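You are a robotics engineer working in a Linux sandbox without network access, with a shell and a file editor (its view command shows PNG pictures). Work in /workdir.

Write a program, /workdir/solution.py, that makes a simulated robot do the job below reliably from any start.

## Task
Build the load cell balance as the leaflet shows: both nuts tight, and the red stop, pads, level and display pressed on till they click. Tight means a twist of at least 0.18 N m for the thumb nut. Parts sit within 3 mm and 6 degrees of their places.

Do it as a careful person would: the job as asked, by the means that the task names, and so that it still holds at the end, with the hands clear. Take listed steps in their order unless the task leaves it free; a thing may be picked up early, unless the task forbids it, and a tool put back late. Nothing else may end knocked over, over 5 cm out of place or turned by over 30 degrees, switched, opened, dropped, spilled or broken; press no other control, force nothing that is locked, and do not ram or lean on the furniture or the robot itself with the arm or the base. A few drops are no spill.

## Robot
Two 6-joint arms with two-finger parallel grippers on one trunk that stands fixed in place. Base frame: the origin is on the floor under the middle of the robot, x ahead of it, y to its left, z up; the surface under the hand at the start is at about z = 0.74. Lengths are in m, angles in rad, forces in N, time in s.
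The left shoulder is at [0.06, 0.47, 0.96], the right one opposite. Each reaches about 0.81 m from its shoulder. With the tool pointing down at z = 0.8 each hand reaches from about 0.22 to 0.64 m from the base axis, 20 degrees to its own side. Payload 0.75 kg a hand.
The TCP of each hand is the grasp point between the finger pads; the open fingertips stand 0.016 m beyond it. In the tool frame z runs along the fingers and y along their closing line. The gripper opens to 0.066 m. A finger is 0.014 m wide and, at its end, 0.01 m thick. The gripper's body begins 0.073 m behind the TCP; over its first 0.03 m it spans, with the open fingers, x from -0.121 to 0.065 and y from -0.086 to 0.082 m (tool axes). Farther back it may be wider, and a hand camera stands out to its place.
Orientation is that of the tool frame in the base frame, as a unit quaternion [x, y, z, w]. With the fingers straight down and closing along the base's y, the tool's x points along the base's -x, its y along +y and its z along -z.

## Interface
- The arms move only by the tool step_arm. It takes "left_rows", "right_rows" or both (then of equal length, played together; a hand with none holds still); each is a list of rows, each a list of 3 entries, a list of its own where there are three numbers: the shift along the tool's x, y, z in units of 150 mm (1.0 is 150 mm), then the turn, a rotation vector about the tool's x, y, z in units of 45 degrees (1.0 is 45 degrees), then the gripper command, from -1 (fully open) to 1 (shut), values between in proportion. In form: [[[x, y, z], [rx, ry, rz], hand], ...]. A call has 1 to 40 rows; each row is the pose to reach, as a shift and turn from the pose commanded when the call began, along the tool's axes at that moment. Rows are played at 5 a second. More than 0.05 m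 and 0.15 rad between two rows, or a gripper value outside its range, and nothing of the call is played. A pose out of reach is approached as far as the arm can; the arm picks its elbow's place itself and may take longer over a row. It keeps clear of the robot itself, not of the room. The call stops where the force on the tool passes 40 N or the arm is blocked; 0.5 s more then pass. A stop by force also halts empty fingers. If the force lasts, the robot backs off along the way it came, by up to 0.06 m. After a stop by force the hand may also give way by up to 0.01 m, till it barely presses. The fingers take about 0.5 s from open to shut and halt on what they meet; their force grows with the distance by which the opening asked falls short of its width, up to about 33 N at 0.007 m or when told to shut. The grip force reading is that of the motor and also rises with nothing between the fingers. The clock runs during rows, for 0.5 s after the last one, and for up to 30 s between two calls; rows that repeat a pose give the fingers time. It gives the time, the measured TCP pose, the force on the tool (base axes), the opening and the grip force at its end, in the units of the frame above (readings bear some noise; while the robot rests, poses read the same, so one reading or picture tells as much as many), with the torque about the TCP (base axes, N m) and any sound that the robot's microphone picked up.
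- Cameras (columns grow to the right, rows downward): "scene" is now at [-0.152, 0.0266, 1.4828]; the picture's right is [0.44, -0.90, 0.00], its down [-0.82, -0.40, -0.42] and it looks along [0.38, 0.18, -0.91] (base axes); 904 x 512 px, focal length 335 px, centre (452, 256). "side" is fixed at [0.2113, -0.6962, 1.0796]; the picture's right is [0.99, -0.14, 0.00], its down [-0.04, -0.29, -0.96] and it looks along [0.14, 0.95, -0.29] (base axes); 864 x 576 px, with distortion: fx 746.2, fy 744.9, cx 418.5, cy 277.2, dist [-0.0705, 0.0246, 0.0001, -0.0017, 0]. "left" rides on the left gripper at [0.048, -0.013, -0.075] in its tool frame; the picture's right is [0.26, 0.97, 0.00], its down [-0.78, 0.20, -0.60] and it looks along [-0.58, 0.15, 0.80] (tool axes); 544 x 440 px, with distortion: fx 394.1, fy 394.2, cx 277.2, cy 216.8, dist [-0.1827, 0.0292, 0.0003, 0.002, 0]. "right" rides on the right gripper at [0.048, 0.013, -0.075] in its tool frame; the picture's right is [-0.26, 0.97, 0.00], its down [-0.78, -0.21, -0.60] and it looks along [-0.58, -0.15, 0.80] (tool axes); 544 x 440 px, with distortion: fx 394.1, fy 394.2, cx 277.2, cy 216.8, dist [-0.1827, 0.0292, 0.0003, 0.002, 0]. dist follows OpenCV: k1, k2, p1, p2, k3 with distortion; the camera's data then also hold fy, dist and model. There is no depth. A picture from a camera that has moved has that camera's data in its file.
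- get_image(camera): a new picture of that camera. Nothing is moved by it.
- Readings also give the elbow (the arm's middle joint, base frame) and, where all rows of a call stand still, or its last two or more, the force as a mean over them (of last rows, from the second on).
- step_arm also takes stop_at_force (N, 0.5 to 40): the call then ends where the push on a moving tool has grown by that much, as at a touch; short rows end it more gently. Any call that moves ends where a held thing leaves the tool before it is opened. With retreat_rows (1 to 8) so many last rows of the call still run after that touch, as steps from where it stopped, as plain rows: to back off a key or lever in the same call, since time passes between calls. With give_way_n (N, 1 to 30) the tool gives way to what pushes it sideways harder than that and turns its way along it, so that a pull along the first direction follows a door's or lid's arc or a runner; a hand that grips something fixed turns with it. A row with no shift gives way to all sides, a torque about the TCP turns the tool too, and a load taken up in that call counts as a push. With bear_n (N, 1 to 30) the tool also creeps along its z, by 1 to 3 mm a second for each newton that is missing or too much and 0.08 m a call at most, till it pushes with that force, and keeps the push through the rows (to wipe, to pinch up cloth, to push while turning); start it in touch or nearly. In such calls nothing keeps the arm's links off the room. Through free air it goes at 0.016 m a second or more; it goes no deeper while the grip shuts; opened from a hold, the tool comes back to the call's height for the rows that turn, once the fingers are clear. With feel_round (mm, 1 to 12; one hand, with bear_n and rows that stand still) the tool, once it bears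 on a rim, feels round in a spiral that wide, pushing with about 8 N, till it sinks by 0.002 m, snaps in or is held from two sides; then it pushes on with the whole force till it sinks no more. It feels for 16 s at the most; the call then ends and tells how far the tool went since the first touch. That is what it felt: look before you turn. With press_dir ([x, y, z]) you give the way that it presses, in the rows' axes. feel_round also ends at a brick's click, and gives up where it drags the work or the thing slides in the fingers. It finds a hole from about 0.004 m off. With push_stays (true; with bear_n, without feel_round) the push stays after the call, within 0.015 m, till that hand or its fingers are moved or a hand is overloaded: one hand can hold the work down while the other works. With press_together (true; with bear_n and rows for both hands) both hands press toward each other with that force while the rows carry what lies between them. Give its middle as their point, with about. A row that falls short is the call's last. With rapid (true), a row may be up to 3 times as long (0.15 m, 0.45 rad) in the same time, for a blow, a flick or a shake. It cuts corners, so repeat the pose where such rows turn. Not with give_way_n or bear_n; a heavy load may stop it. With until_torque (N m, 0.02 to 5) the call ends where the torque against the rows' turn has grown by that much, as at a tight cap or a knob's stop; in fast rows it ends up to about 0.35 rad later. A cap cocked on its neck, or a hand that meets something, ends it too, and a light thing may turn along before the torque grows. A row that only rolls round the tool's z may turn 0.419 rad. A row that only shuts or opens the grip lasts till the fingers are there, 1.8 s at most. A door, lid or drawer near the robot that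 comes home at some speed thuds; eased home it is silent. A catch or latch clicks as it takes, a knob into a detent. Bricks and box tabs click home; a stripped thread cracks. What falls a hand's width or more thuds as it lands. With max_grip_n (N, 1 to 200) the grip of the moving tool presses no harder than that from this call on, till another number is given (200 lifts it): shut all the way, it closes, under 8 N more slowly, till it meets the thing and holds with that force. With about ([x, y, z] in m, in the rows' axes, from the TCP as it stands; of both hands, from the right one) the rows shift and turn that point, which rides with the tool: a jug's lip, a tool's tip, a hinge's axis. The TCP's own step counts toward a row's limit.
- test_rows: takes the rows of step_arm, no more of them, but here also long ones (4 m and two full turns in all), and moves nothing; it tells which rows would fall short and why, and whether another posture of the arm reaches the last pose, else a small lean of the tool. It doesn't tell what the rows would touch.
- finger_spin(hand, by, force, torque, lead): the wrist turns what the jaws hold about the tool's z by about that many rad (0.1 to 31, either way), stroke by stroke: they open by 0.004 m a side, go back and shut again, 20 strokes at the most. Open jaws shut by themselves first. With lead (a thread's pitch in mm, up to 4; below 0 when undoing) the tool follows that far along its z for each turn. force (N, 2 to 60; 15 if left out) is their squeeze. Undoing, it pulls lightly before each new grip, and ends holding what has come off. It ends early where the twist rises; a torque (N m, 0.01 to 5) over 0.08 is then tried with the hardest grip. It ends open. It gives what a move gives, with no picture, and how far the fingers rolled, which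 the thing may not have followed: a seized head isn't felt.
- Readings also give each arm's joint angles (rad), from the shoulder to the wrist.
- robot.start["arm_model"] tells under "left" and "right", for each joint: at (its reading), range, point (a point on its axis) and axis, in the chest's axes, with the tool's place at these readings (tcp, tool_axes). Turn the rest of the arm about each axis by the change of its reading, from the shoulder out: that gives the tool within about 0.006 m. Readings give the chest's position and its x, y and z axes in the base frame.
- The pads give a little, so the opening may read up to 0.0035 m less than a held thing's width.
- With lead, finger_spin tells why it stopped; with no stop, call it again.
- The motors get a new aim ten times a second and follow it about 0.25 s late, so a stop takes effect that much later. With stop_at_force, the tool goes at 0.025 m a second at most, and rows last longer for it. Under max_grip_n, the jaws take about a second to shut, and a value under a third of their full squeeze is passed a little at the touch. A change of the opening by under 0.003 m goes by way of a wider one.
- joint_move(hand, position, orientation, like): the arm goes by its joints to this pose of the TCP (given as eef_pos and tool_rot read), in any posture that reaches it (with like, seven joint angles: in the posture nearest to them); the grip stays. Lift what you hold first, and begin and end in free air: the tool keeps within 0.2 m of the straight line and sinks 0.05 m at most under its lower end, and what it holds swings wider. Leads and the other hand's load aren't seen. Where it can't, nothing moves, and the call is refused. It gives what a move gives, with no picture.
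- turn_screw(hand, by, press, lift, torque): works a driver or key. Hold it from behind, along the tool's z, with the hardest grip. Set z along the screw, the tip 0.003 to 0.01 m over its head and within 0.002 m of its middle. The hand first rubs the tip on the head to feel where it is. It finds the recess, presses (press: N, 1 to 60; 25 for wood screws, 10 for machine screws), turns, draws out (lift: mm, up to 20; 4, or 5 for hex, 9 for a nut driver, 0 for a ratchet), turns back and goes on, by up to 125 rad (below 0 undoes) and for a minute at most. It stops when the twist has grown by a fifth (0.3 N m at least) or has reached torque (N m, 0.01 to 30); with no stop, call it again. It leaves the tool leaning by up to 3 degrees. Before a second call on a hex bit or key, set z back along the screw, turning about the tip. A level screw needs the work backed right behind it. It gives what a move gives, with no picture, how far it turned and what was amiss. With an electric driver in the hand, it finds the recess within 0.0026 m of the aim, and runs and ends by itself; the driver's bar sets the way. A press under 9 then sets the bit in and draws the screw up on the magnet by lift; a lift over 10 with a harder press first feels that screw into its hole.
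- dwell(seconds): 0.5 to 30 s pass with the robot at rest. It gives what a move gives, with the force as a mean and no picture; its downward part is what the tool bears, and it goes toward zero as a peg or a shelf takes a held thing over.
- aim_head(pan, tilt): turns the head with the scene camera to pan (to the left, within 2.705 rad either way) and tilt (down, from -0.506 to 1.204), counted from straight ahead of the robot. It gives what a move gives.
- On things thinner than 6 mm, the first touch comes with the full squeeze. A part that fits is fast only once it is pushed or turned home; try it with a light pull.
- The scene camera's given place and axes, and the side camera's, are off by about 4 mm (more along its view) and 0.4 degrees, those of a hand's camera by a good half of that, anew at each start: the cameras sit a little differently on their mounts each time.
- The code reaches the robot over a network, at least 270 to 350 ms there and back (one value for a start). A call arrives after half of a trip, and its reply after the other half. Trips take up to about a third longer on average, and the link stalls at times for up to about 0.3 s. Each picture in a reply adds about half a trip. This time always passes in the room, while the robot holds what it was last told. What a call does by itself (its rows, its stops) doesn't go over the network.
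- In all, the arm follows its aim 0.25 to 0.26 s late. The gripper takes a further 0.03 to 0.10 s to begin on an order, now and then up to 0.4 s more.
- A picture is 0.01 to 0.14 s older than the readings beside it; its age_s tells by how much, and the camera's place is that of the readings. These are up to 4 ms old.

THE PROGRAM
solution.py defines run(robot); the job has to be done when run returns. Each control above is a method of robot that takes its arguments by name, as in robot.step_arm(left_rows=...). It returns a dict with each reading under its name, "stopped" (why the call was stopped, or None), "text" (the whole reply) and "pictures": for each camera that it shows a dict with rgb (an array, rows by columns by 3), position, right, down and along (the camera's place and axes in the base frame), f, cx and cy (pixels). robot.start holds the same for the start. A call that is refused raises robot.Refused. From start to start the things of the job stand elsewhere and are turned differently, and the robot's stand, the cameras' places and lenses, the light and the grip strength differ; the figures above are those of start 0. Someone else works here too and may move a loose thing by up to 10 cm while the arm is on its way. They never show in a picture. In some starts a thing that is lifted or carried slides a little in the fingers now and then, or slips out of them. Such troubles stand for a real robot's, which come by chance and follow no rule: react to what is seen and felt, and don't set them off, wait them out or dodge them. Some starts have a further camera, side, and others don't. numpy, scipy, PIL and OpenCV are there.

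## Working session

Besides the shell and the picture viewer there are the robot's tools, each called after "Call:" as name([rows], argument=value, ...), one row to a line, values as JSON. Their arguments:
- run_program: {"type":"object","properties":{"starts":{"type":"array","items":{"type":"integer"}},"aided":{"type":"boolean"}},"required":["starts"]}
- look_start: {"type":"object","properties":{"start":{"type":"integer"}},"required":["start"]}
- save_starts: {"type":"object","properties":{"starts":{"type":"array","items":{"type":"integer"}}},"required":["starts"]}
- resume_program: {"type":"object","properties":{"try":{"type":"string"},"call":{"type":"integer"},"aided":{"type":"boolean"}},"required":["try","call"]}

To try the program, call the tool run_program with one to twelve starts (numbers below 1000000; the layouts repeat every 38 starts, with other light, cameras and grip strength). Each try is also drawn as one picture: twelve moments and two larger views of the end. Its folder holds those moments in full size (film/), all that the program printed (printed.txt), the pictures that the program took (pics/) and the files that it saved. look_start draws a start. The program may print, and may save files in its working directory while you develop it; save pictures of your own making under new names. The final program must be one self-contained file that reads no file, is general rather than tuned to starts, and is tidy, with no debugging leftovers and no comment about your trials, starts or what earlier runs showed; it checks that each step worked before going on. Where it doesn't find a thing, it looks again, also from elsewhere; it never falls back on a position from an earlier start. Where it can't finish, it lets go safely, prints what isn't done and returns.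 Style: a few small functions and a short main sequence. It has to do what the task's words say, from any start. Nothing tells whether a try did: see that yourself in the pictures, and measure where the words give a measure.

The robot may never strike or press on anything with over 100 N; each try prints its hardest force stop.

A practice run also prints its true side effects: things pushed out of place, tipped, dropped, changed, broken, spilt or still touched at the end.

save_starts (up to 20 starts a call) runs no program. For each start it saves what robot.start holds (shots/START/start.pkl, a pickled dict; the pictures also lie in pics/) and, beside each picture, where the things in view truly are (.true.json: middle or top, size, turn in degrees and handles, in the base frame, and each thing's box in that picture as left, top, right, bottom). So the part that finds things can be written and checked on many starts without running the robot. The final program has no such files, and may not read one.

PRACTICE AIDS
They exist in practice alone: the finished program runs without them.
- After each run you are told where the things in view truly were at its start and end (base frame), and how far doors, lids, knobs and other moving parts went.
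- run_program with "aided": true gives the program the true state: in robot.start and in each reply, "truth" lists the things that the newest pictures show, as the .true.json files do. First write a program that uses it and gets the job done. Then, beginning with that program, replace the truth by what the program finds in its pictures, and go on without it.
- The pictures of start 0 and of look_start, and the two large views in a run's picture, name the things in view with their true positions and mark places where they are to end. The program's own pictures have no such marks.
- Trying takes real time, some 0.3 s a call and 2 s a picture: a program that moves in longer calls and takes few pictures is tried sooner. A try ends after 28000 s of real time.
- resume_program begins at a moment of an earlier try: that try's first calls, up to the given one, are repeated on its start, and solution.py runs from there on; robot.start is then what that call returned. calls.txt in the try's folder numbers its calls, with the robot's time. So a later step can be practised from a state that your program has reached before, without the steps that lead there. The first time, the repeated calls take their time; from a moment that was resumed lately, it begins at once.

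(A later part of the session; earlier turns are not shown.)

```bash
cd /workdir; ls; ls src dev; wc -l src/*; cat dev/build.sh; cat src/a_geom.py src/b_vision.py src/c_parts.py
```

```text
dev
pics
runs
shots
solution.py
src
start0
stats.py
dev:
aid.py
an1.py
an2.py
an3.py
ba.py
ba14.pkl
ba_base.py
ba_fing.py
ba_parts.py
ba_plate.pkl
ba_plate.py
build.sh
cal_off.py
cam.py
col.py
dbg.py
e1.py
e2.py
e3.py
e4.py
fit0.py
kin0.py
lib0.py
mont.py
parts8.pkl
plan_off.py
py
sol.py
sur_off.py
truth.py
viz.py
x1.py
x2.py
x3.py
x4.py
x5.py

src:
a_geom.py
b_vision.py
c_parts.py
d_arm.py
e_plan.py
f_move.py
g_survey.py
h_hand.py
i_job.py
   63 src/a_geom.py
  125 src/b_vision.py
  181 src/c_parts.py
  174 src/d_arm.py
  129 src/e_plan.py
   73 src/f_move.py
  149 src/g_survey.py
  213 src/h_hand.py
   96 src/i_job.py
 1203 total
#!/bin/bash
# usage: build.sh [python lines to append]; build.sh final
cd /workdir; cat src/[a-z]_*.py > /tmp/all.py
if [ "$1" = final ]; then grep -vE '^\s*(say|note)\(' /tmp/all.py > solution.py; else (cat /tmp/all.py dev/dbg.py; echo "$1") > solution.py; fi
(cat /tmp/all.py; echo 'def say(*a): pass'; echo 'def note(*a): pass') > dev/sol.py; python3 -c "import ast;ast.parse(open('solution.py').read())"; wc -l solution.py
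"""Builds the load cell balance.  Lengths are in mm; a pose is a 4 x 4 matrix."""
import itertools
from collections import Counter
from dataclasses import dataclass, replace
from functools import cached_property, lru_cache

import cv2
import numpy as np
from numpy.linalg import inv, norm
from scipy.spatial.transform import Rotation

TABLE = 740.0


class Trouble(Exception):
    """A step did not work."""


# ---------------------------------------------------------------- poses

def frame(rotation, place):
    pose = np.eye(4)
    pose[:3, :3], pose[:3, 3] = rotation, place
    return pose


def at(x=0, y=0, z=0):
    return frame(np.eye(3), (x, y, z))


def nudge(shift_and_turn):
    v = np.asarray(shift_and_turn, float)
    return frame(cv2.Rodrigues(v[3:])[0], v[:3])


def twist(pose):
    return np.concatenate([pose[:3, 3], Rotation.from_matrix(pose[:3, :3]).as_rotvec()])


def rx(angle):
    return nudge([0, 0, 0, angle, 0, 0])


def ry(angle):
    return nudge([0, 0, 0, 0, angle, 0])


def rz(angle):
    return nudge([0, 0, 0, 0, 0, angle])


def apply(pose, points):
    return np.asarray(points, float) @ pose[:3, :3].T + pose[:3, 3]


def yaw_of(pose):
    return np.arctan2(pose[1, 0], pose[0, 0])


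def between(a, b, share):
    """The pose a share of the way along the straight line from a to b."""
    return a @ nudge(share * twist(inv(a) @ b))


# ---------------------------------------------------------------- fitting outlines to pictures

def sample(image, uv):
    uv = np.asarray(uv, np.float32)
    return cv2.remap(image, uv[..., 0], uv[..., 1], cv2.INTER_LINEAR)


class View:
    """A picture with its camera; `free` marks the pixels that nothing known stands before."""

    def __init__(self, picture):
        self.image = cv2.GaussianBlur(picture["rgb"].astype(np.float32), (0, 0), 0.7)
        self.focal = np.array([picture["f"], picture.get("fy", picture["f"])])
        self.centre = np.array([picture["cx"], picture["cy"]])
        self.dist = np.array(picture.get("dist", np.zeros(5)), float)
        axes = Rotation.from_matrix(np.c_[picture["right"], picture["down"], picture["along"]])
        self.pose = frame(axes.as_matrix(), 1000 * np.array(picture["position"]))
        self.free = np.pad(np.ones(np.array(self.image.shape[:2]) - 6, np.float32), 3)

    def pixels(self, seen):
        """Where points given in the camera's frame show in the picture."""
        x, y = np.moveaxis(seen[..., :2] / np.maximum(seen[..., 2:], 1), -1, 0)
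        k1, k2, p1, p2, k3 = self.dist
        r = np.minimum(x * x + y * y, 2)
        gain = 1 + r * (k1 + r * (k2 + r * k3))
        bent = [x * gain + 2 * p1 * x * y + p2 * (r + 2 * x * x), y * gain + 2 * p2 * x * y + p1 * (r + 2 * y * y)]
        return np.stack(bent, -1) * self.focal + self.centre

    def project(self, points):
        return self.pixels(apply(inv(self.pose), points))

    def hide(self, points, rim=3):
        """Marks what the convex body with these corners covers."""
        points = np.asarray(points)
        uv = self.project((points[:, None] + points[None]).reshape(-1, 3) / 2)
        hull = cv2.convexHull(np.clip(uv, -3000, 3000).round().astype(np.int32))
        cv2.fillConvexPoly(self.free, hull, 0)
        cv2.polylines(self.free, [hull], True, 0, 2 * rim + 1)

    def outline(self, shape, seen):
        """The shape's edge points, their pixels, outward normals and colours, and which show."""
        edges = shape(inv(seen)[:3, 3])
        points = apply(seen, edges[:, :3])
        uv = self.pixels(points)
        along, out = (self.pixels(points + 0.1 * edges[:, k:k + 3] @ seen[:3, :3].T) - uv for k in (3, 6))
        normal = along[:, ::-1] * (1, -1) / (norm(along, axis=1)[:, None] + 1e-9)
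        normal *= np.where((normal * out).sum(1) < 0, -1, 1)[:, None]
        shows = (points[:, 2] > 20) & (sample(self.free, uv[None])[0] > 0.5)
        return edges[:, :3], uv, normal, edges[:, 9:], shows

    def edge_offsets(self, uv, normal, colours, reach):
        """How far along each normal the nearest strong edge lies, and how much it counts."""
        steps = np.arange(-reach - 2, reach + 2.1, 0.5)
        line = uv[:, None] + steps[None, :, None] * normal[:, None]
        rgb = sample(self.image, line)
        value, light = (rgb * colours[:, None, :3]).sum(2), rgb.mean(2)
        drop = value[:, :-4] - value[:, 4:]
        drop = np.where(colours[:, 3:] > 0, abs(drop), drop)
        contrast = drop / ((light[:, :-4] + light[:, 4:]) / 2 + 25) * (sample(self.free, line)[:, 2:-2] > 0.5)
        before, here, after = drop[:, :-2], drop[:, 1:-1], drop[:, 2:]
        contrast = contrast[:, 1:-1] * ((here >= before) & (here > after))
        best = (np.minimum(contrast, 0.5) * np.exp(-0.5 * (steps[3:-3] / reach) ** 2)).argmax(1)
        offset = steps[3:-3] + 0.25 * (before - after) / np.minimum(before - 2 * here + after, -1e-6)
        each = np.arange(len(uv)), best
        return np.clip(offset[each], -reach - 2, reach + 2), np.clip((contrast[each] - 0.05) / 0.1, 0, 1)

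    def refine(self, shape, seen, prior, trust, reaches):
        """Draws the shape onto the picture's edges, held near the prior pose by `trust`."""
        for reach in reaches:
            points, uv, normal, colours, shows = self.outline(shape, seen)
            if shows.sum() < 8:
                return Fit(self.pose @ seen, 0, 0, np.zeros((6, 6)))
            points, uv, normal = points[shows], uv[shows], normal[shows]
            offset, strength = self.edge_offsets(uv, normal, colours[shows], reach)
            steps = np.diag([1e-2] * 3 + [1e-5] * 3)
            slopes = np.array([((self.pixels(apply(seen @ nudge(s), points)) - uv) * normal).sum(1) / s.sum()
                               for s in steps])
            for k in range(1, 6):
                miss = offset + ((uv - self.pixels(apply(seen, points))) * normal).sum(1)
                width = max(0.6, reach * 0.6 ** k)
                weighted = slopes * strength / (1 + (miss / width) ** 2) ** 2 / max(width, 1) ** 2
                pull = weighted @ miss - trust @ twist(inv(prior) @ seen)
                seen = seen @ nudge(np.linalg.solve(weighted @ slopes.T + trust, pull))
        hits = ((abs(miss) < 1.2) & (strength > 0.2)).sum()
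        return Fit(self.pose @ seen, hits / len(miss), hits, weighted @ slopes.T)

    def shifts(self, shape, seen, span, count=3):
        """The shifts within `span` pixels that lay the shape's outline best on edges."""
        _, uv, normal, colours, _ = self.outline(shape, seen)
        soft, edge = cv2.GaussianBlur(np.log(self.image + 20), (0, 0), 2.5), 2 * span
        slope = np.dstack([cv2.Sobel(soft, -1, 1, 0), cv2.Sobel(soft, -1, 0, 1)]) / 8 * self.free[..., None]
        slope = np.pad(slope, ((edge, edge), (edge, edge), (0, 0)))
        near = ((uv > -span) & (uv < np.array(self.free.shape[::-1]) + span - 1)).all(1)
        score = np.zeros((2 * span // 3 + 1,) * 2, np.float32)
        for (u, v), n, c in zip(uv[near].round().astype(int) + span, normal[near], colours[near]):
            drop = slope[v:v + edge + 1:3, u:u + edge + 1:3] @ -np.outer(n, c[:3]).ravel()
            score += np.clip(abs(drop) / 2 if c[3] else drop, -0.02, 0.07)
        peaks = np.argwhere(score == cv2.dilate(score, np.ones((5, 5))))
        return sorted(3.0 * peaks[:, ::-1] - span, key=lambda s: -score[tuple(((s[::-1] + span) / 3).astype(int))])[:count]

    def fit(self, shape, pose, spread, span=0, turns=(0,), axes=None):
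        """Finds the shape near a pose, known to within `spread` along and about its own or other axes."""
        link = np.eye(4) if axes is None else inv(axes) @ pose
        change = np.array([twist(link @ nudge(step) @ inv(link)) * 1e4 for step in np.eye(6) / 1e4]) / spread
        prior, trust = inv(self.pose) @ pose, change @ change.T
        if not span:
            return self.refine(shape, prior, prior, trust, (6, 4, 3, 2))
        fits = []
        for seen in (prior @ rz(turn) for turn in turns):
            steps = np.diag([1] * 3 + [1e-3] * 3)
            slopes = np.array([(self.pixels((seen @ nudge(s))[:3, 3]) - self.pixels(seen[:3, 3])) / s.sum() for s in steps])
            gain = inv(trust) @ slopes @ inv(slopes.T @ inv(trust) @ slopes + np.eye(2))
            fits += [self.refine(shape, seen @ nudge(gain @ shift), prior, trust, (12, 8, 5, 3, 2))
                     for shift in self.shifts(shape, seen, span)]
        return max(fits, key=lambda fit: fit.share * fit.hits)


@dataclass
class Fit:
    pose: np.ndarray
    share: float            # of the outline's visible points, those that lie on an edge
    hits: int
    sharpness: np.ndarray   # inverse covariance of the pose, by the picture alone


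# ---------------------------------------------------------------- the shapes of things
# An edge point is a row: place, direction, outward direction, and the mix of R, G, B that is
# greater inside than outside, with a 1 after it where either side may be the greater.

BRIGHT, DARK, EITHER = (0.5, 0.2, 0.3, 0), (-0.33, -0.33, -0.33, 0), (0.33, 0.33, 0.33, 1)
RED, BLUE, WARM, LIME = (1, -1, 0, 0), (-0.5, -0.5, 1, 0), (1, -0.4, -0.6, 0), (0, 0.8, -1, 0)


def polygon(corners, step=2.0):
    """Points and outward normals along a polygon given anticlockwise."""
    corners, rows = np.array(corners, float), []
    for a, b in zip(corners, np.roll(corners, -1, 0)):
        length = norm(b - a)
        x, y = (b - a) / length
        rows += [[*(a + s * np.array([x, y])), y, -x] for s in np.linspace(1.2, length - 1.2, max(2, int(length / step)))]
    return np.array(rows)


def rectangle(length, width, x=0, step=2.0):
    return polygon(np.array([(-1, -1), (1, -1), (1, 1), (-1, 1)]) * (length / 2, width / 2) + (x, 0), step)


def circle(radius, x=0, y=0, count=32):
    """A negative radius makes a hole."""
    angles = np.arange(count) * 2 * np.pi / count
    out = np.c_[np.cos(angles), np.sin(angles)]
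    return np.c_[radius * out + (x, y), out]


def flat(line, z, colour):
    zero = np.zeros(len(line))
    return np.c_[line[:, :2], z + zero, -line[:, 3], line[:, 2], zero, line[:, 2:], zero, np.tile(colour, (len(line), 1))]


def prism(line, low, high, colour, eye):
    """The level edges of an upright body that bound it as seen from the eye."""
    facing = ((eye[:2] - line[:, :2]) * line[:, 2:]).sum(1) > 0
    top, foot = flat(line[facing != (eye[2] > high)], high, colour), flat(line[facing != (eye[2] < low)], low, colour)
    top[:, 8], foot[:, 8] = 1, -1
    return np.vstack([top, foot])


def cylinder(radius, low, high, colour, eye, x=0, y=0, count=32):
    towards = eye[:2] - (x, y)
    angles = np.arctan2(*towards[::-1]) + np.array([-1, 1]) * np.arccos(min(1, radius / norm(towards)))
    flanks = [[x + radius * np.cos(a), y + radius * np.sin(a), z, 0, 0, 1, np.cos(a), np.sin(a), 0, *colour]
              for a in angles for z in np.arange(low + 1.5, high - 1, 3)]
    return np.vstack([prism(circle(radius, x, y, count), low, high, colour, eye), *flanks])


PLATE_TOP = 14.0
STUD, PEG, RING, BRACKETS = (22.1, 83.1), (22.1, -22.9), (-54.8, -94.9), (-53.8, 70.2)
BRACKET = np.array([(21.6, 12.1), (21.6, 35.6), (-21.6, 35.6), (-21.6, 12.1),
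                    (-18.6, 12.1), (-18.6, 32.6), (18.6, 32.6), (18.6, 12.1)])
PLATE_RIM = flat(rectangle(169.5, 249.5, step=5), -1.2, BRIGHT)
BRACKET_RIMS = np.vstack([polygon(side * BRACKET + BRACKETS, 3) for side in (1, -1)])


def plate_shape(eye):
    """The base, from the middle of its top face."""
    return np.vstack([PLATE_RIM, prism(BRACKET_RIMS, 0, 4.1, DARK, eye),
                      prism(circle(14.5, *RING), 0, 4.6, DARK, eye), prism(circle(-11.4, *RING), 0, 4.6, DARK, eye)])


FINGERTIP = 16.0


def finger_shape(gap):
    """The edges that a hand's camera sees of its fingers, in the tool's frame."""
    lines = [((-1.6, -0.35, 15.9), (8.1, -0.35, 15.9), (0, -1, 0.3), 8),
             ((-1.6, -0.35, 15.9), (-19.3, 4.5, -34.1), (0, -1, 0), 20),
             ((8.1, 2.3, 15.9), (14.3, 14.8, -14.1), (1, 0, 1), 16)]
    rows = np.array([[*point, *np.subtract(b, a) / norm(np.subtract(b, a)), *out]
                     for a, b, out, count in lines for point in np.linspace(a, b, count + 2)[1:-1]])
    rows[:, 1] += gap / 2
    rows = np.vstack([rows, rows * ((1, -1, 1) * 3)])
    return lambda eye: np.c_[rows, np.tile(DARK, (len(rows), 1))]


BLADE = np.array([(-1.6, -0.4, 15.9), (8.1, -0.4, 15.9), (8.1, 2.3, 15.9), (-23.2, 5.5, -45), (-23.2, 27, -45),
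                  (20.7, 3, -45), (20.7, 27.6, -45)])
KNUCKLE = np.array([(x, y, z) for x, z in ((24.8, -38), (0, -45), (20, -62)) for y in (4.5, 30)])


def finger_bodies(gap):
    return [(body + (0, gap / 2, 0)) * (1, side, 1) for body in (BLADE, KNUCKLE) for side in (1, -1)]


def block(length, width, height, x=0, y=0):
    return np.array(list(itertools.product((x - length / 2, x + length / 2), (y - width / 2, y + width / 2), (0, height))))


def drum(radius, height, x=0, y=0):
    return np.array([(*point, z) for point in circle(radius * 1.04, x, y, 12)[:, :2] for z in (0, height)])


def holes(x, z, radii, colour):
    """The stud's hole at x and the pins' holes beside it."""
    return np.vstack([flat(circle(radii[abs(k)], x + 15 * k, 0, 14), z, colour) for k in (-1, 0, 1)])


def grip(width, x=0, z=9, yaw=0):
    """Where the fingers pinch a part, and how wide it is there."""
    return rz(yaw) @ at(x, 0, z), width


@dataclass(eq=False)
class Kind:
    """A kind of part.  Its frame lies in the middle of its foot, with x along it."""
    name: str
    bodies: list        # convex bodies that hold it
    shape: object       # eye -> edge points
    grips: list
    paint: dict         # colours -> the share of its footprint that they cover from afar
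    turns: int = 24     # how many ways round it fits
    guises: int = 1     # how many more ways round it looks alike from afar

    @property
    def corners(self):
        return np.vstack(self.bodies)

    @cached_property
    def sole(self):
        """Points all over its underside."""
        feet = [body[body[:, 2] == 0] for body in self.bodies]
        return np.unique([(a + share * (b - a)).round() for foot in feet for a, b in itertools.combinations(foot, 2)
                          for share in np.linspace(0, 1, int(norm(b - a) / 15) + 2)], axis=0)


QUARTERS = [rz(k * np.pi / 2) for k in range(4)]
CROSS = polygon([apply(turn, (x, y, 0))[:2] for turn in QUARTERS for x, y in ((55, -12), (55, 12), (12, 12))], 3)
CARRIER_PEGS = [turn @ at(46, 0, 9) for turn in QUARTERS]
SPACER_TOP = np.vstack([flat(rectangle(46, 26), 11.8, BLUE), holes(0, 11.6, (3.9, 2.9), (0, 0, -1, 0))])
NUT_TOP = np.vstack([flat(circle(12.7, count=48), 14, WARM), flat(circle(3.6, count=16), 13.6, (-1, 0.4, 0.6, 0))])
CELL_TOP = np.vstack([flat(rectangle(152, 28, step=3), 22.6, EITHER), flat(rectangle(42, 21.5, step=3), 22.9, EITHER),
                      holes(-53, 22.7, (3.5, 2.5), DARK)])
CARRIER_TOP = np.vstack([holes(0, 8.7, (3.7, 2.7), DARK),
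                         *[flat(circle(2.7, *peg[:2, 3], 12), 15.4, BRIGHT) for peg in CARRIER_PEGS]])
DISPLAY_TOP = np.vstack([flat(rectangle(40, 22, -8), 21.4, BRIGHT), flat(circle(5.5, 22, 0, 20), 22, RED)])
PAN_RIM = flat(circle(66, count=120), 26, BRIGHT)

STOP = Kind("red stop", [drum(8, 12)], lambda eye: cylinder(7.85, 0.5, 10.5, RED, eye), [grip(16)], {"red": 1})
SPACER = Kind("spacer", [block(46, 26, 12)], lambda eye: SPACER_TOP, [grip(26)], {"blue": 1}, 2)
CELL = Kind("load cell", [block(152, 28, 23), block(34, 6, 43, 53), drum(3, 51, 53)], lambda eye: CELL_TOP,
            [grip(28, x, 12, yaw) for x in (-10, 10) for yaw in (0, np.pi)], {"grey white": 1, "white": 0.15}, 1, 2)
NUT = Kind("thumb nut", [drum(13, 14)], lambda eye: NUT_TOP, [grip(26, z=10.5)], {"brass": 1})
CARRIER = Kind("carrier", [block(110, 24, 9), block(24, 110, 9), *[drum(3, 16, *peg[:2, 3]) for peg in CARRIER_PEGS]],
               lambda eye: np.vstack([prism(CROSS, 0.3, 8.7, DARK, eye), CARRIER_TOP]),
               [grip(24, -25, 8, yaw) for yaw in (0, np.pi / 2)], {"black": 1}, 2, 2)
PAD = Kind("pad", [drum(7, 19)], lambda eye: cylinder(6.85, 0.5, 18, WARM, eye), [grip(14, z=11)], {"orange": 1})
LEVEL = Kind("level", [drum(11, 16)], lambda eye: np.vstack([cylinder(11, 0.5, 15, EITHER, eye), flat(circle(9), 16, LIME)]),
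             [grip(22, z=13)], {"white lime": 1, "lime": 0.15})
DISPLAY = Kind("display", [block(64, 36, 22)], lambda eye: np.vstack([prism(rectangle(64, 36), 0.5, 20, DARK, eye), DISPLAY_TOP]),
               [grip(36, 0, 13, yaw) for yaw in (0, np.pi)], {"black grey white red lime": 1, "black": 0.3, "white lime": 0.1, "red": 0.01}, 1, 2)
PAN = Kind("pan", [drum(66, 26)], lambda eye: PAN_RIM,
           [(at(0, side * 62, 18) @ rx(-side * 0.38), 2) for side in (1, -1)], {"grey white": 1})
BASE = Kind("base", [block(170, 250, PLATE_TOP)], plate_shape, [], {"white": 1}, 1, 2)
PLATE_BODIES = [block(170, 250, 0), drum(3, 41, *STUD), block(4, 34, 19, *STUD), drum(3, 6, *PEG),
                drum(14.5, 5, *RING), block(43, 71, 4, *BRACKETS)]


@dataclass(eq=False)
class Thing:
    kind: Kind
    pose: np.ndarray

    @property
    def bodies(self):
        return [apply(self.pose, body) for body in self.kind.bodies]


@lru_cache
def hand_points(gap):
    """Points on the side of a gripper that faces its work."""
    fingers = [(x * (7.5 + 20 * back), side * (gap / 2 + y * (10 + 16 * back)), FINGERTIP - 61 * back)
               for back in np.linspace(0, 1, 6) for x in (-1, 0, 1) for y in (0, 0.5, 1) for side in (1, -1)]
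    slabs = [(-30, 30, 87, -70), (40, 67, 25, -66), (-122, -40, 27, -85)]
    return np.array(fingers + [(x, y, z) for x0, x1, wide, z in slabs for x in np.linspace(x0, x1, 7)
                               for y in np.linspace(-wide, wide, wide // 7 + 1)])
```

```bash
cd /workdir; cat src/d_arm.py src/e_plan.py src/f_move.py
```

```text
# ---------------------------------------------------------------- the arms

UPPER_ARM, FOREARM, HAND = 305.9, 300.1, 199.7
OPEN = 66.0
STRAIGHTEST = 0.2    # the least bend of the elbow
DOWN = ry(np.pi)
LAG = np.array([[-2.5, -38, -12, -2, -4, -2], [2.5, 0, 0, 2, 5, 2]]) / 1000   # command less angle, each way
MOUNT_SPREAD = [2] * 3 + [0.003] * 3
ERROR_SPREAD = np.r_[0.04, 0.02, 0.02, 0.07, 0.07, 0.03, MOUNT_SPREAD, 12, 12, 6, 0.006, 0.006, 0.01]


def forward(q):
    """The tool's pose from the shoulder."""
    return (rz(q[0]) @ ry(q[1]) @ at(z=UPPER_ARM) @ ry(q[2]) @ at(z=FOREARM)
            @ rz(q[3]) @ ry(q[4]) @ rz(q[5]) @ at(z=HAND))


def joints(pose, least=0.0):
    """The joint angles that put the tool at a pose from the shoulder, or as near as the elbow allows."""
    x, y, z = wrist = pose[:3, 3] - HAND * pose[:3, 2]
    elbow = np.arccos(np.clip((wrist @ wrist - UPPER_ARM ** 2 - FOREARM ** 2) / (2 * UPPER_ARM * FOREARM), -1, np.cos(least)))
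    lift = np.arctan2(np.hypot(x, y), z) - np.arctan2(FOREARM * np.sin(elbow), UPPER_ARM + FOREARM * np.cos(elbow))
    swing = np.arctan2(y, x)
    r = (rz(swing) @ ry(lift + elbow)).T @ pose
    return np.array([swing, lift, elbow, np.arctan2(r[1, 2], r[0, 2]), np.arccos(np.clip(r[2, 2], -1, 1)),
                     np.arctan2(r[2, 1], -r[2, 0])])


class Arm:
    """One arm.  Its poses are the true ones: it corrects for its joints' offsets and friction."""

    def __init__(self, robot, side):
        self.robot, self.side, self.sign = robot, side, 1 if side == "left" else -1
        self.shoulder = at(*1000 * (np.array(robot.start["chest position"]) + robot.start["arm_model"][side]["point"][1]))
        self.error = np.zeros(18)   # of the joints, the camera's mount and the shoulder's pose
        self.doubt = np.diag(ERROR_SPREAD ** 2)
        self.lag, self.way, self.opening = LAG.copy(), np.ones(6, int), OPEN
        self.parked = self.calibrated = False
        self.read(robot.start)
        self.command = self.q
        self.mount = inv(self.shoulder @ forward(self.q)) @ View(robot.start["pictures"][side]).pose

    def read(self, reply):
        turn = Rotation.from_quat(reply[self.side + "_tool_rot"]).as_matrix()
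        self.q = joints(inv(self.shoulder) @ frame(turn, 1000 * np.array(reply[self.side + "_eef_pos"])))
        self.gap, self.reply = 1000 * reply[self.side + "_finger_gap"], reply

    def poses(self, error, q=None):
        """The tool's and the camera's pose, given these errors."""
        tool = self.shoulder @ nudge(error[12:]) @ forward((self.q if q is None else q) + error[:6])
        return tool, tool @ nudge(error[6:12]) @ self.mount

    @property
    def tool(self):
        return self.poses(self.error)[0]

    def solve(self, pose):
        return joints(inv(self.shoulder @ nudge(self.error[12:])) @ pose, STRAIGHTEST) - self.error[:6]

    def strain(self, pose):
        """How awkward a pose is for the arm; infinite where it is out of reach."""
        q = self.solve(pose) + self.error[:6]
        if not (STRAIGHTEST + 0.13 < q[2] < 2.5 and abs(q[3]) < 1.3 and 0.3 < q[4] < 2.05 and abs(q[5]) < 2.85):
            return np.inf
        return 2 * max(0, 0.55 - q[2]) + 0.05 * q[5] ** 2

    def rest(self):
        """Sets the command anew where the arm stands, after a call that left it unknown."""
        pose = self.shoulder @ forward(self.q)
        self.command = self.q
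        self.read(self.robot.joint_move(hand=self.side, position=list(pose[:3, 3] / 1000),
                                        orientation=list(Rotation.from_matrix(pose[:3, :3]).as_quat()),
                                        like=self.reply[self.side + "_joint angles"]))

    def play(self, commands, **options):
        """Sends joint commands as rows, with rows put between those that lie too far apart."""
        poses = [forward(self.command)]
        for a, b in zip([self.command, *commands], commands):
            step = twist(inv(forward(a)) @ forward(b))
            count = int(max(norm(step[:3]) / 45, norm(step[3:]) / 0.135)) + 1
            poses += [forward(q) for q in np.linspace(a, b, count + 1)[1:]]
        for k in range(0, len(poses) - 1, 40):
            steps = [twist(inv(poses[k]) @ pose) for pose in poses[k + 1:k + 41]]
            rows = [[list(s[:3] / 150), list(s[3:] / (np.pi / 4)), 1 - 2 * self.opening / OPEN] for s in steps]
            self.read(self.robot.step_arm(**{self.side + "_rows": rows}, **options))
            self.command = joints(poses[k + len(rows)])
            if stopped := self.reply["stopped"]:
                self.rest()
                raise Trouble("the %s arm was %s" % (self.side, stopped.split(";")[0]))

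    def follow(self, path, free=True):
        """Goes through joint angles, each command leading by the lag for the way its joint turns."""
        commands, since, last = [], self.q, self.q
        for goal in path:
            way = np.where(abs(goal - last) > 1e-4, goal > last, self.way)
            since, self.way = np.where(way != self.way, last, since), way
            lead = self.lag[way, range(6)]
            if not commands and abs(last + lead - self.command).max() > 0.01:
                commands.append(last + lead)
            commands.append(goal + lead)
            last = goal
        self.play(commands + commands[-1:])
        if free:
            self.lag[way, range(6)] += np.where(abs(last - since) > 0.005, 0.7, 0.4) * np.clip(last - self.q, -0.015, 0.015)

    def line(self, start, goal, step, gently=True):
        """Joint angles along a straight line, `step` mm apart and, if gently, closer at its end."""
        way = twist(inv(start) @ goal)
        count = int(max(norm(way[:3]) / step, norm(way[3:]) / 0.12, gently)) + 1
        shares = np.r_[np.arange(1, count), [count - 0.4, count - 0.1] * gently, count] / count
        return [self.solve(between(start, goal, share)) for share in shares]

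    def move(self, goal, step=30, free=True):
        self.follow(self.line(self.tool, goal, step), free)

    def settle(self, goal, within):
        """Moves gently, again and again, while the tool rests beside its goal."""
        for _ in range(4):
            if norm((self.tool - goal)[:3, 3] * (1, 1, 0.4)) > within:
                self.move(goal, 6)

    def relax(self):
        """Stops pushing on whatever the tool touches."""
        self.play(np.linspace(self.command, self.q + self.lag.mean(0), 3)[1:])

    def roll(self, angle, step, **options):
        """Rolls the wrist to an angle; tells whether it got there without a stop."""
        turn = angle - self.command[5]
        turns = np.linspace(0, turn, int(abs(turn) / step) + 2)[1:]
        rows = [[[0, 0, 0], [0, 0, turn / (np.pi / 4)], 1 - 2 * self.opening / OPEN] for turn in turns]
        self.read(self.robot.step_arm(**{self.side + "_rows": rows}, **options))
        self.command = self.q if self.reply["stopped"] else np.r_[self.command[:5], angle]
        return not self.reply["stopped"]

    def grip(self, opening, **options):
        self.opening = min(opening, OPEN)
        self.play([self.command] * 2, **options)

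    def look(self):
        """A picture from the hand, at the camera's true pose and with the fingers marked."""
        view = View(self.robot.get_image(camera=self.side)["pictures"][self.side])
        self.q = joints(inv(self.shoulder) @ view.pose @ inv(self.mount))
        view.pose = self.poses(self.error)[1]
        for body in finger_bodies(self.gap):
            view.hide(apply(self.tool, body))
        return view

    def allow_for(self, plate, spread):
        """Allows for the base having slid on the bench, since all poses are reckoned from it."""
        link = inv(self.shoulder) @ plate
        change = np.array([twist(link @ nudge(step) @ inv(link)) for step in np.diag([1, 1, 0, 0, 0, 0.01]) * spread])
        self.doubt[12:, 12:] += change.T @ change

    def learn(self, view, fit, truly, spread):
        """Corrects the arm's errors by a fit of something whose pose is known (None: its fingers)."""
        seen, error = inv(view.pose) @ fit.pose, self.error

        def miss(error):
            tool, camera = self.poses(error)
            return twist(inv(camera @ seen) @ (tool if truly is None else truly))
        noise = inv(fit.sharpness + 1e-4 * np.eye(6)) + np.diag(np.square(spread))
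        for _ in range(3):
            slopes = np.array([(miss(error + step) - miss(error)) / step.sum() for step in np.diag(ERROR_SPREAD / 1000)]).T
            surprise = miss(error) + slopes @ (self.error - error)
            weight = inv(slopes @ self.doubt @ slopes.T + noise)
            gain = self.doubt @ slopes.T @ weight
            error = self.error - gain @ surprise
        likely = fit.share > 0.6 and surprise @ weight @ surprise < 30
        if likely:
            self.error, self.doubt = error, self.doubt - gain @ slopes @ self.doubt
            view.pose = self.poses(error)[1]
        return likely


# ---------------------------------------------------------------- planning

CELL_SIZE, MAP_CORNER, MAP_SHAPE = 3.0, np.array([150, -560]), (410, 240)
PINCH = np.array([1.5, 0, 10])   # the point between the pads that is set on a grip
LEANS = np.radians([0, 5, 10, 15, 20, 25, 30, 35, 40, -8, -16])
RETAKE = 2.5                     # the cost of setting a part down and taking it anew


def cells(points):
    """Column and row on the map of the bench."""
    return np.clip(np.round((np.asarray(points)[..., :2] - MAP_CORNER) / CELL_SIZE).astype(np.int32), 0,
                   np.array(MAP_SHAPE[::-1]) - 1)


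def widen(image, mm):
    return cv2.dilate(image, cv2.getStructuringElement(cv2.MORPH_ELLIPSE, (2 * round(mm / CELL_SIZE) + 1,) * 2))


def overlap(heights, points):
    """How deep the points reach into what stands on the bench."""
    column, row = cells(points).T
    return (heights[row, column] - points[:, 2]).max()


@dataclass
class Grasp:
    arm: Arm
    hold: np.ndarray   # the tool's pose in the part's frame
    width: float
    lean: float
    skew: float = 0    # of the fingers to the part's sides, before they shut

    @property
    def opening(self):
        return min(OPEN, (self.width + 14 * abs(np.sin(self.skew))) / np.cos(self.skew) + 14)


def grasps(arms, kind):
    for arm, (place, width), lean in itertools.product(arms, kind.grips, LEANS):
        rise = 7.5 * abs(np.sin(lean)) + 6 * (np.cos(lean) - 1)
        pinch = PINCH * (kind is not NUT, 1, 1)
        yield Grasp(arm, place @ at(z=rise) @ ry(-lean) @ DOWN @ at(*-pinch), width, lean)


class Room:
    """The room that the bench leaves a hand, apart from one thing that it is to handle."""

    def __init__(self, bench, thing=None):
        self.known = np.full(MAP_SHAPE, TABLE, np.float32)
        for body in sorted(bench.bodies(thing), key=lambda body: body[:, 2].max()):
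            cv2.fillConvexPoly(self.known, cv2.convexHull(cells(body)), body[:, 2].max())
        self.close, self.clutter = widen(self.known, 4), widen(bench.clutter, 6)
        self.wide = np.maximum(widen(self.known, 12), self.clutter)

    def best(self, grasp, kind, pose, rise=20):
        """The cost of holding a part at a pose, and that pose turned the best way round."""
        points, best = hand_points(grasp.opening), (np.inf, None)
        margins = np.where(points[:, 2:] < -20, (0, 0, 6), 0)
        for turn in range(kind.turns):
            turned = pose @ rz(2 * np.pi * turn / kind.turns + grasp.skew)
            tool = turned @ grasp.hold
            cost = grasp.arm.strain(tool)
            if cost < best[0]:
                hand = apply(tool, points) - margins
                cost += grasp.arm.strain(at(z=rise) @ tool) + np.clip(overlap(self.wide, hand) / 15, 0, 4)
                if cost < best[0] and overlap(self.close, hand) < 0:
                    best = cost, turned
        return best

    def free_spots(self, kind, near):
        """Poses on the bench, well apart and nearest first, at which a part can be set down."""
        radius = norm(kind.corners[:, :2], axis=1).max()
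        taken = widen(np.maximum(self.known, self.clutter), radius + 18) > TABLE + 1
        points = np.argwhere(~taken)[:, ::-1] * CELL_SIZE + MAP_CORNER
        spots = []
        while len(points) and len(spots) < 8:
            spots.append(points[norm(points - near, axis=1).argmin()])
            points = points[norm(points - spots[-1], axis=1) > 60]
        return [at(*spot, TABLE) @ rz(turn * np.pi / 12) for spot in spots for turn in range(0, 24 // kind.turns, 2)]


class Plan:
    """How a part gets to its seat: in one go, or by way of a spot where it can be taken anew."""

    def __init__(self, bench, thing, step):
        self.bench, self.thing, self.step, self.kind = bench, thing, step, thing.kind
        self.room, self.options = Room(bench, thing), list(grasps(bench.arms, thing.kind))
        self.puts = np.array([self.put(grasp)[0] for grasp in self.options])

    def put(self, grasp):
        cost, pose = self.room.best(grasp, self.kind, self.bench.seat(self.step), self.step.depth + 12)
        return cost + (150 if self.kind is NUT else 10) * grasp.lean ** 2, pose

    @cached_property
    def stages(self):
        """Spots for setting the part down, each with the cost of going on from there."""
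        spots = self.room.free_spots(self.kind, self.bench.plate[:2, 3])
        if self.kind in (STOP, NUT, PAD) and "level" not in self.bench.built:
            spots.append(self.bench.plate @ at(-60, -28))
        useful = [(put, grasp) for put, grasp in zip(self.puts, self.options) if put < self.puts.min() + RETAKE]
        stages = [(RETAKE + min(put + self.room.best(grasp, self.kind, spot)[0] for put, grasp in useful), spot)
                  for spot in spots if useful]
        return sorted(stages, key=lambda stage: stage[0])

    def onward(self, grasp, bound=np.inf):
        """The cost of going on with a grasp, the part's next pose, and whether that is its seat."""
        best = *self.put(grasp), True
        if min(best[0], bound) > self.puts.min() + RETAKE:
            for rest, spot in self.stages:
                if rest < min(best[0], bound):
                    cost, pose = self.room.best(grasp, self.kind, spot)
                    best = min(best, (rest + cost, pose, False), key=lambda option: option[0])
        return best

    def take(self):
        """The cost of the best way to take the part, and its grasp."""
        skews = (0, -0.3, 0.3, -0.55, 0.55) if self.kind in (SPACER, CELL, DISPLAY) else (0,)
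        takes, best = [], (np.inf, None)
        for grasp, skew in itertools.product(self.options, skews):
            cost, pose = self.room.best(replace(grasp, skew=skew), self.kind, self.thing.pose)
            if pose is not None:
                takes.append((cost + 2.5 * grasp.lean ** 2 + 12 * abs(skew), grasp, skew, pose))
        for cost, grasp, skew, pose in sorted(takes, key=lambda take: take[0]):
            cost += self.onward(grasp, best[0] - cost)[0]
            if cost < best[0]:
                best = cost, replace(grasp, skew=skew, hold=inv(self.thing.pose) @ pose @ grasp.hold)
        return best


# ---------------------------------------------------------------- getting about

PLATE_SPREAD = [0.3] * 3 + [0.0015] * 3


def routes(arm, goal):
    """Straight ways from the tool to a goal, with the wrist rolling evenly, early or late."""
    start = arm.tool
    first, last = arm.solve(start), arm.solve(goal)
    count = int(max(norm((goal - start)[:3, 3]) / 28, abs(last - first).max() / 0.12)) + 2
    for pace in (lambda s: s), (lambda s: 1 - (1 - s) ** 3), (lambda s: s ** 3):
        yield [frame(arm.poses(arm.error, first + np.r_[[s] * 5, pace(s)] * (last - first))[0][:3, :3],
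                     (start + s * (goal - start))[:3, 3]) for s in np.linspace(0, 1, count)]


def travel(bench, arm, goal, floor=TABLE + 30):
    """Goes to a goal, lifting the hand and its load just clear of what lies between."""
    room, points = Room(bench, bench.held and bench.held[0]), hand_points(OPEN)
    if bench.held:
        thing, grasp = bench.held
        points = np.vstack([hand_points(grasp.width), apply(inv(grasp.hold), thing.kind.sole)])
    route = min(routes(arm, goal), key=lambda route: sum(max(0, overlap(room.wide, apply(pose, points)) - 30)
                                                         for pose in route) / len(route))
    heights = np.maximum(np.minimum(room.wide, np.maximum(widen(room.known, 12), TABLE + 60)) + 14, floor)
    needs = [max(0, overlap(heights, apply(pose, points))) for pose in route]
    route = [at(z=min(max(needs[:k + 2]), max(needs[max(0, k - 1):]))) @ pose for k, pose in enumerate(route)]
    arm.parked = False
    arm.follow([*arm.line(arm.tool, route[0], 25, gently=False), *map(arm.solve, route[1:-1]), *arm.line(route[-1], goal, 25)])


def park(bench, arm):
    if not arm.parked:
        travel(bench, arm, at(*arm.shoulder[:3, 3] + (280, 0, 60)) @ DOWN, TABLE + 140)
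        arm.parked = True


def call_up(bench, arm):
    """Makes room for one arm to work."""
    for other in bench.arms:
        if other is not arm:
            park(bench, other)


def view_from(bench, arm, target, back, side, height):
    """A picture with a target in its clear part, from a place on the way to the arm's shoulder."""
    way = target[:2] - arm.shoulder[:2, 3]
    ahead = at(*arm.shoulder[:2, 3], TABLE) @ rz(np.arctan2(way[1], way[0]))
    place = apply(ahead, (min(norm(way), 600) - back, side, height))
    x, y, z = target - place
    call_up(bench, arm)
    travel(bench, arm, at(*place) @ rz(np.arctan2(y, x)) @ ry(0.42 - np.arctan2(np.hypot(x, y) + 48, 75 - z)) @ DOWN,
           TABLE + min(height, 140) - 25)
    return arm.look()


def calibrate(bench, arm):
    """Learns an arm's errors from pictures of its own fingers and of the base."""
    plate, fingers, plates = bench.plate, 0, 0
    for place in (70, 0, 190), (60, 100, 130), (180, 0, 130), (60, -100, 130), (70, 0, 110):
        view = view_from(bench, arm, plate[:3, 3], *place)
        fit = view.fit(plate_shape, plate, [25] * 3 + [0.1] * 3, 60, (0,) if plates else (-0.06, 0, 0.06))
        note("calib", view, BASE, fit, plate)
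        plates += fit.hits > 80 and arm.learn(view, fit, plate, PLATE_SPREAD)
        if fingers < 2:
            view.free[3:-3, 3:-3] = 1
            fit = view.fit(finger_shape(arm.gap), view.pose @ inv(nudge(arm.error[6:12]) @ arm.mount), MOUNT_SPREAD, 24)
            fingers += fit.share > 0.8 and arm.learn(view, fit, None, PLATE_SPREAD)
    say("calibrated", arm.side, plates, fingers, arm.error[:6] * 1000, arm.error[6:9], arm.error[12:15])
    if plates < 3 or not fingers:
        raise Trouble("the %s hand cannot make out the base" % arm.side)
    arm.calibrated = True
```

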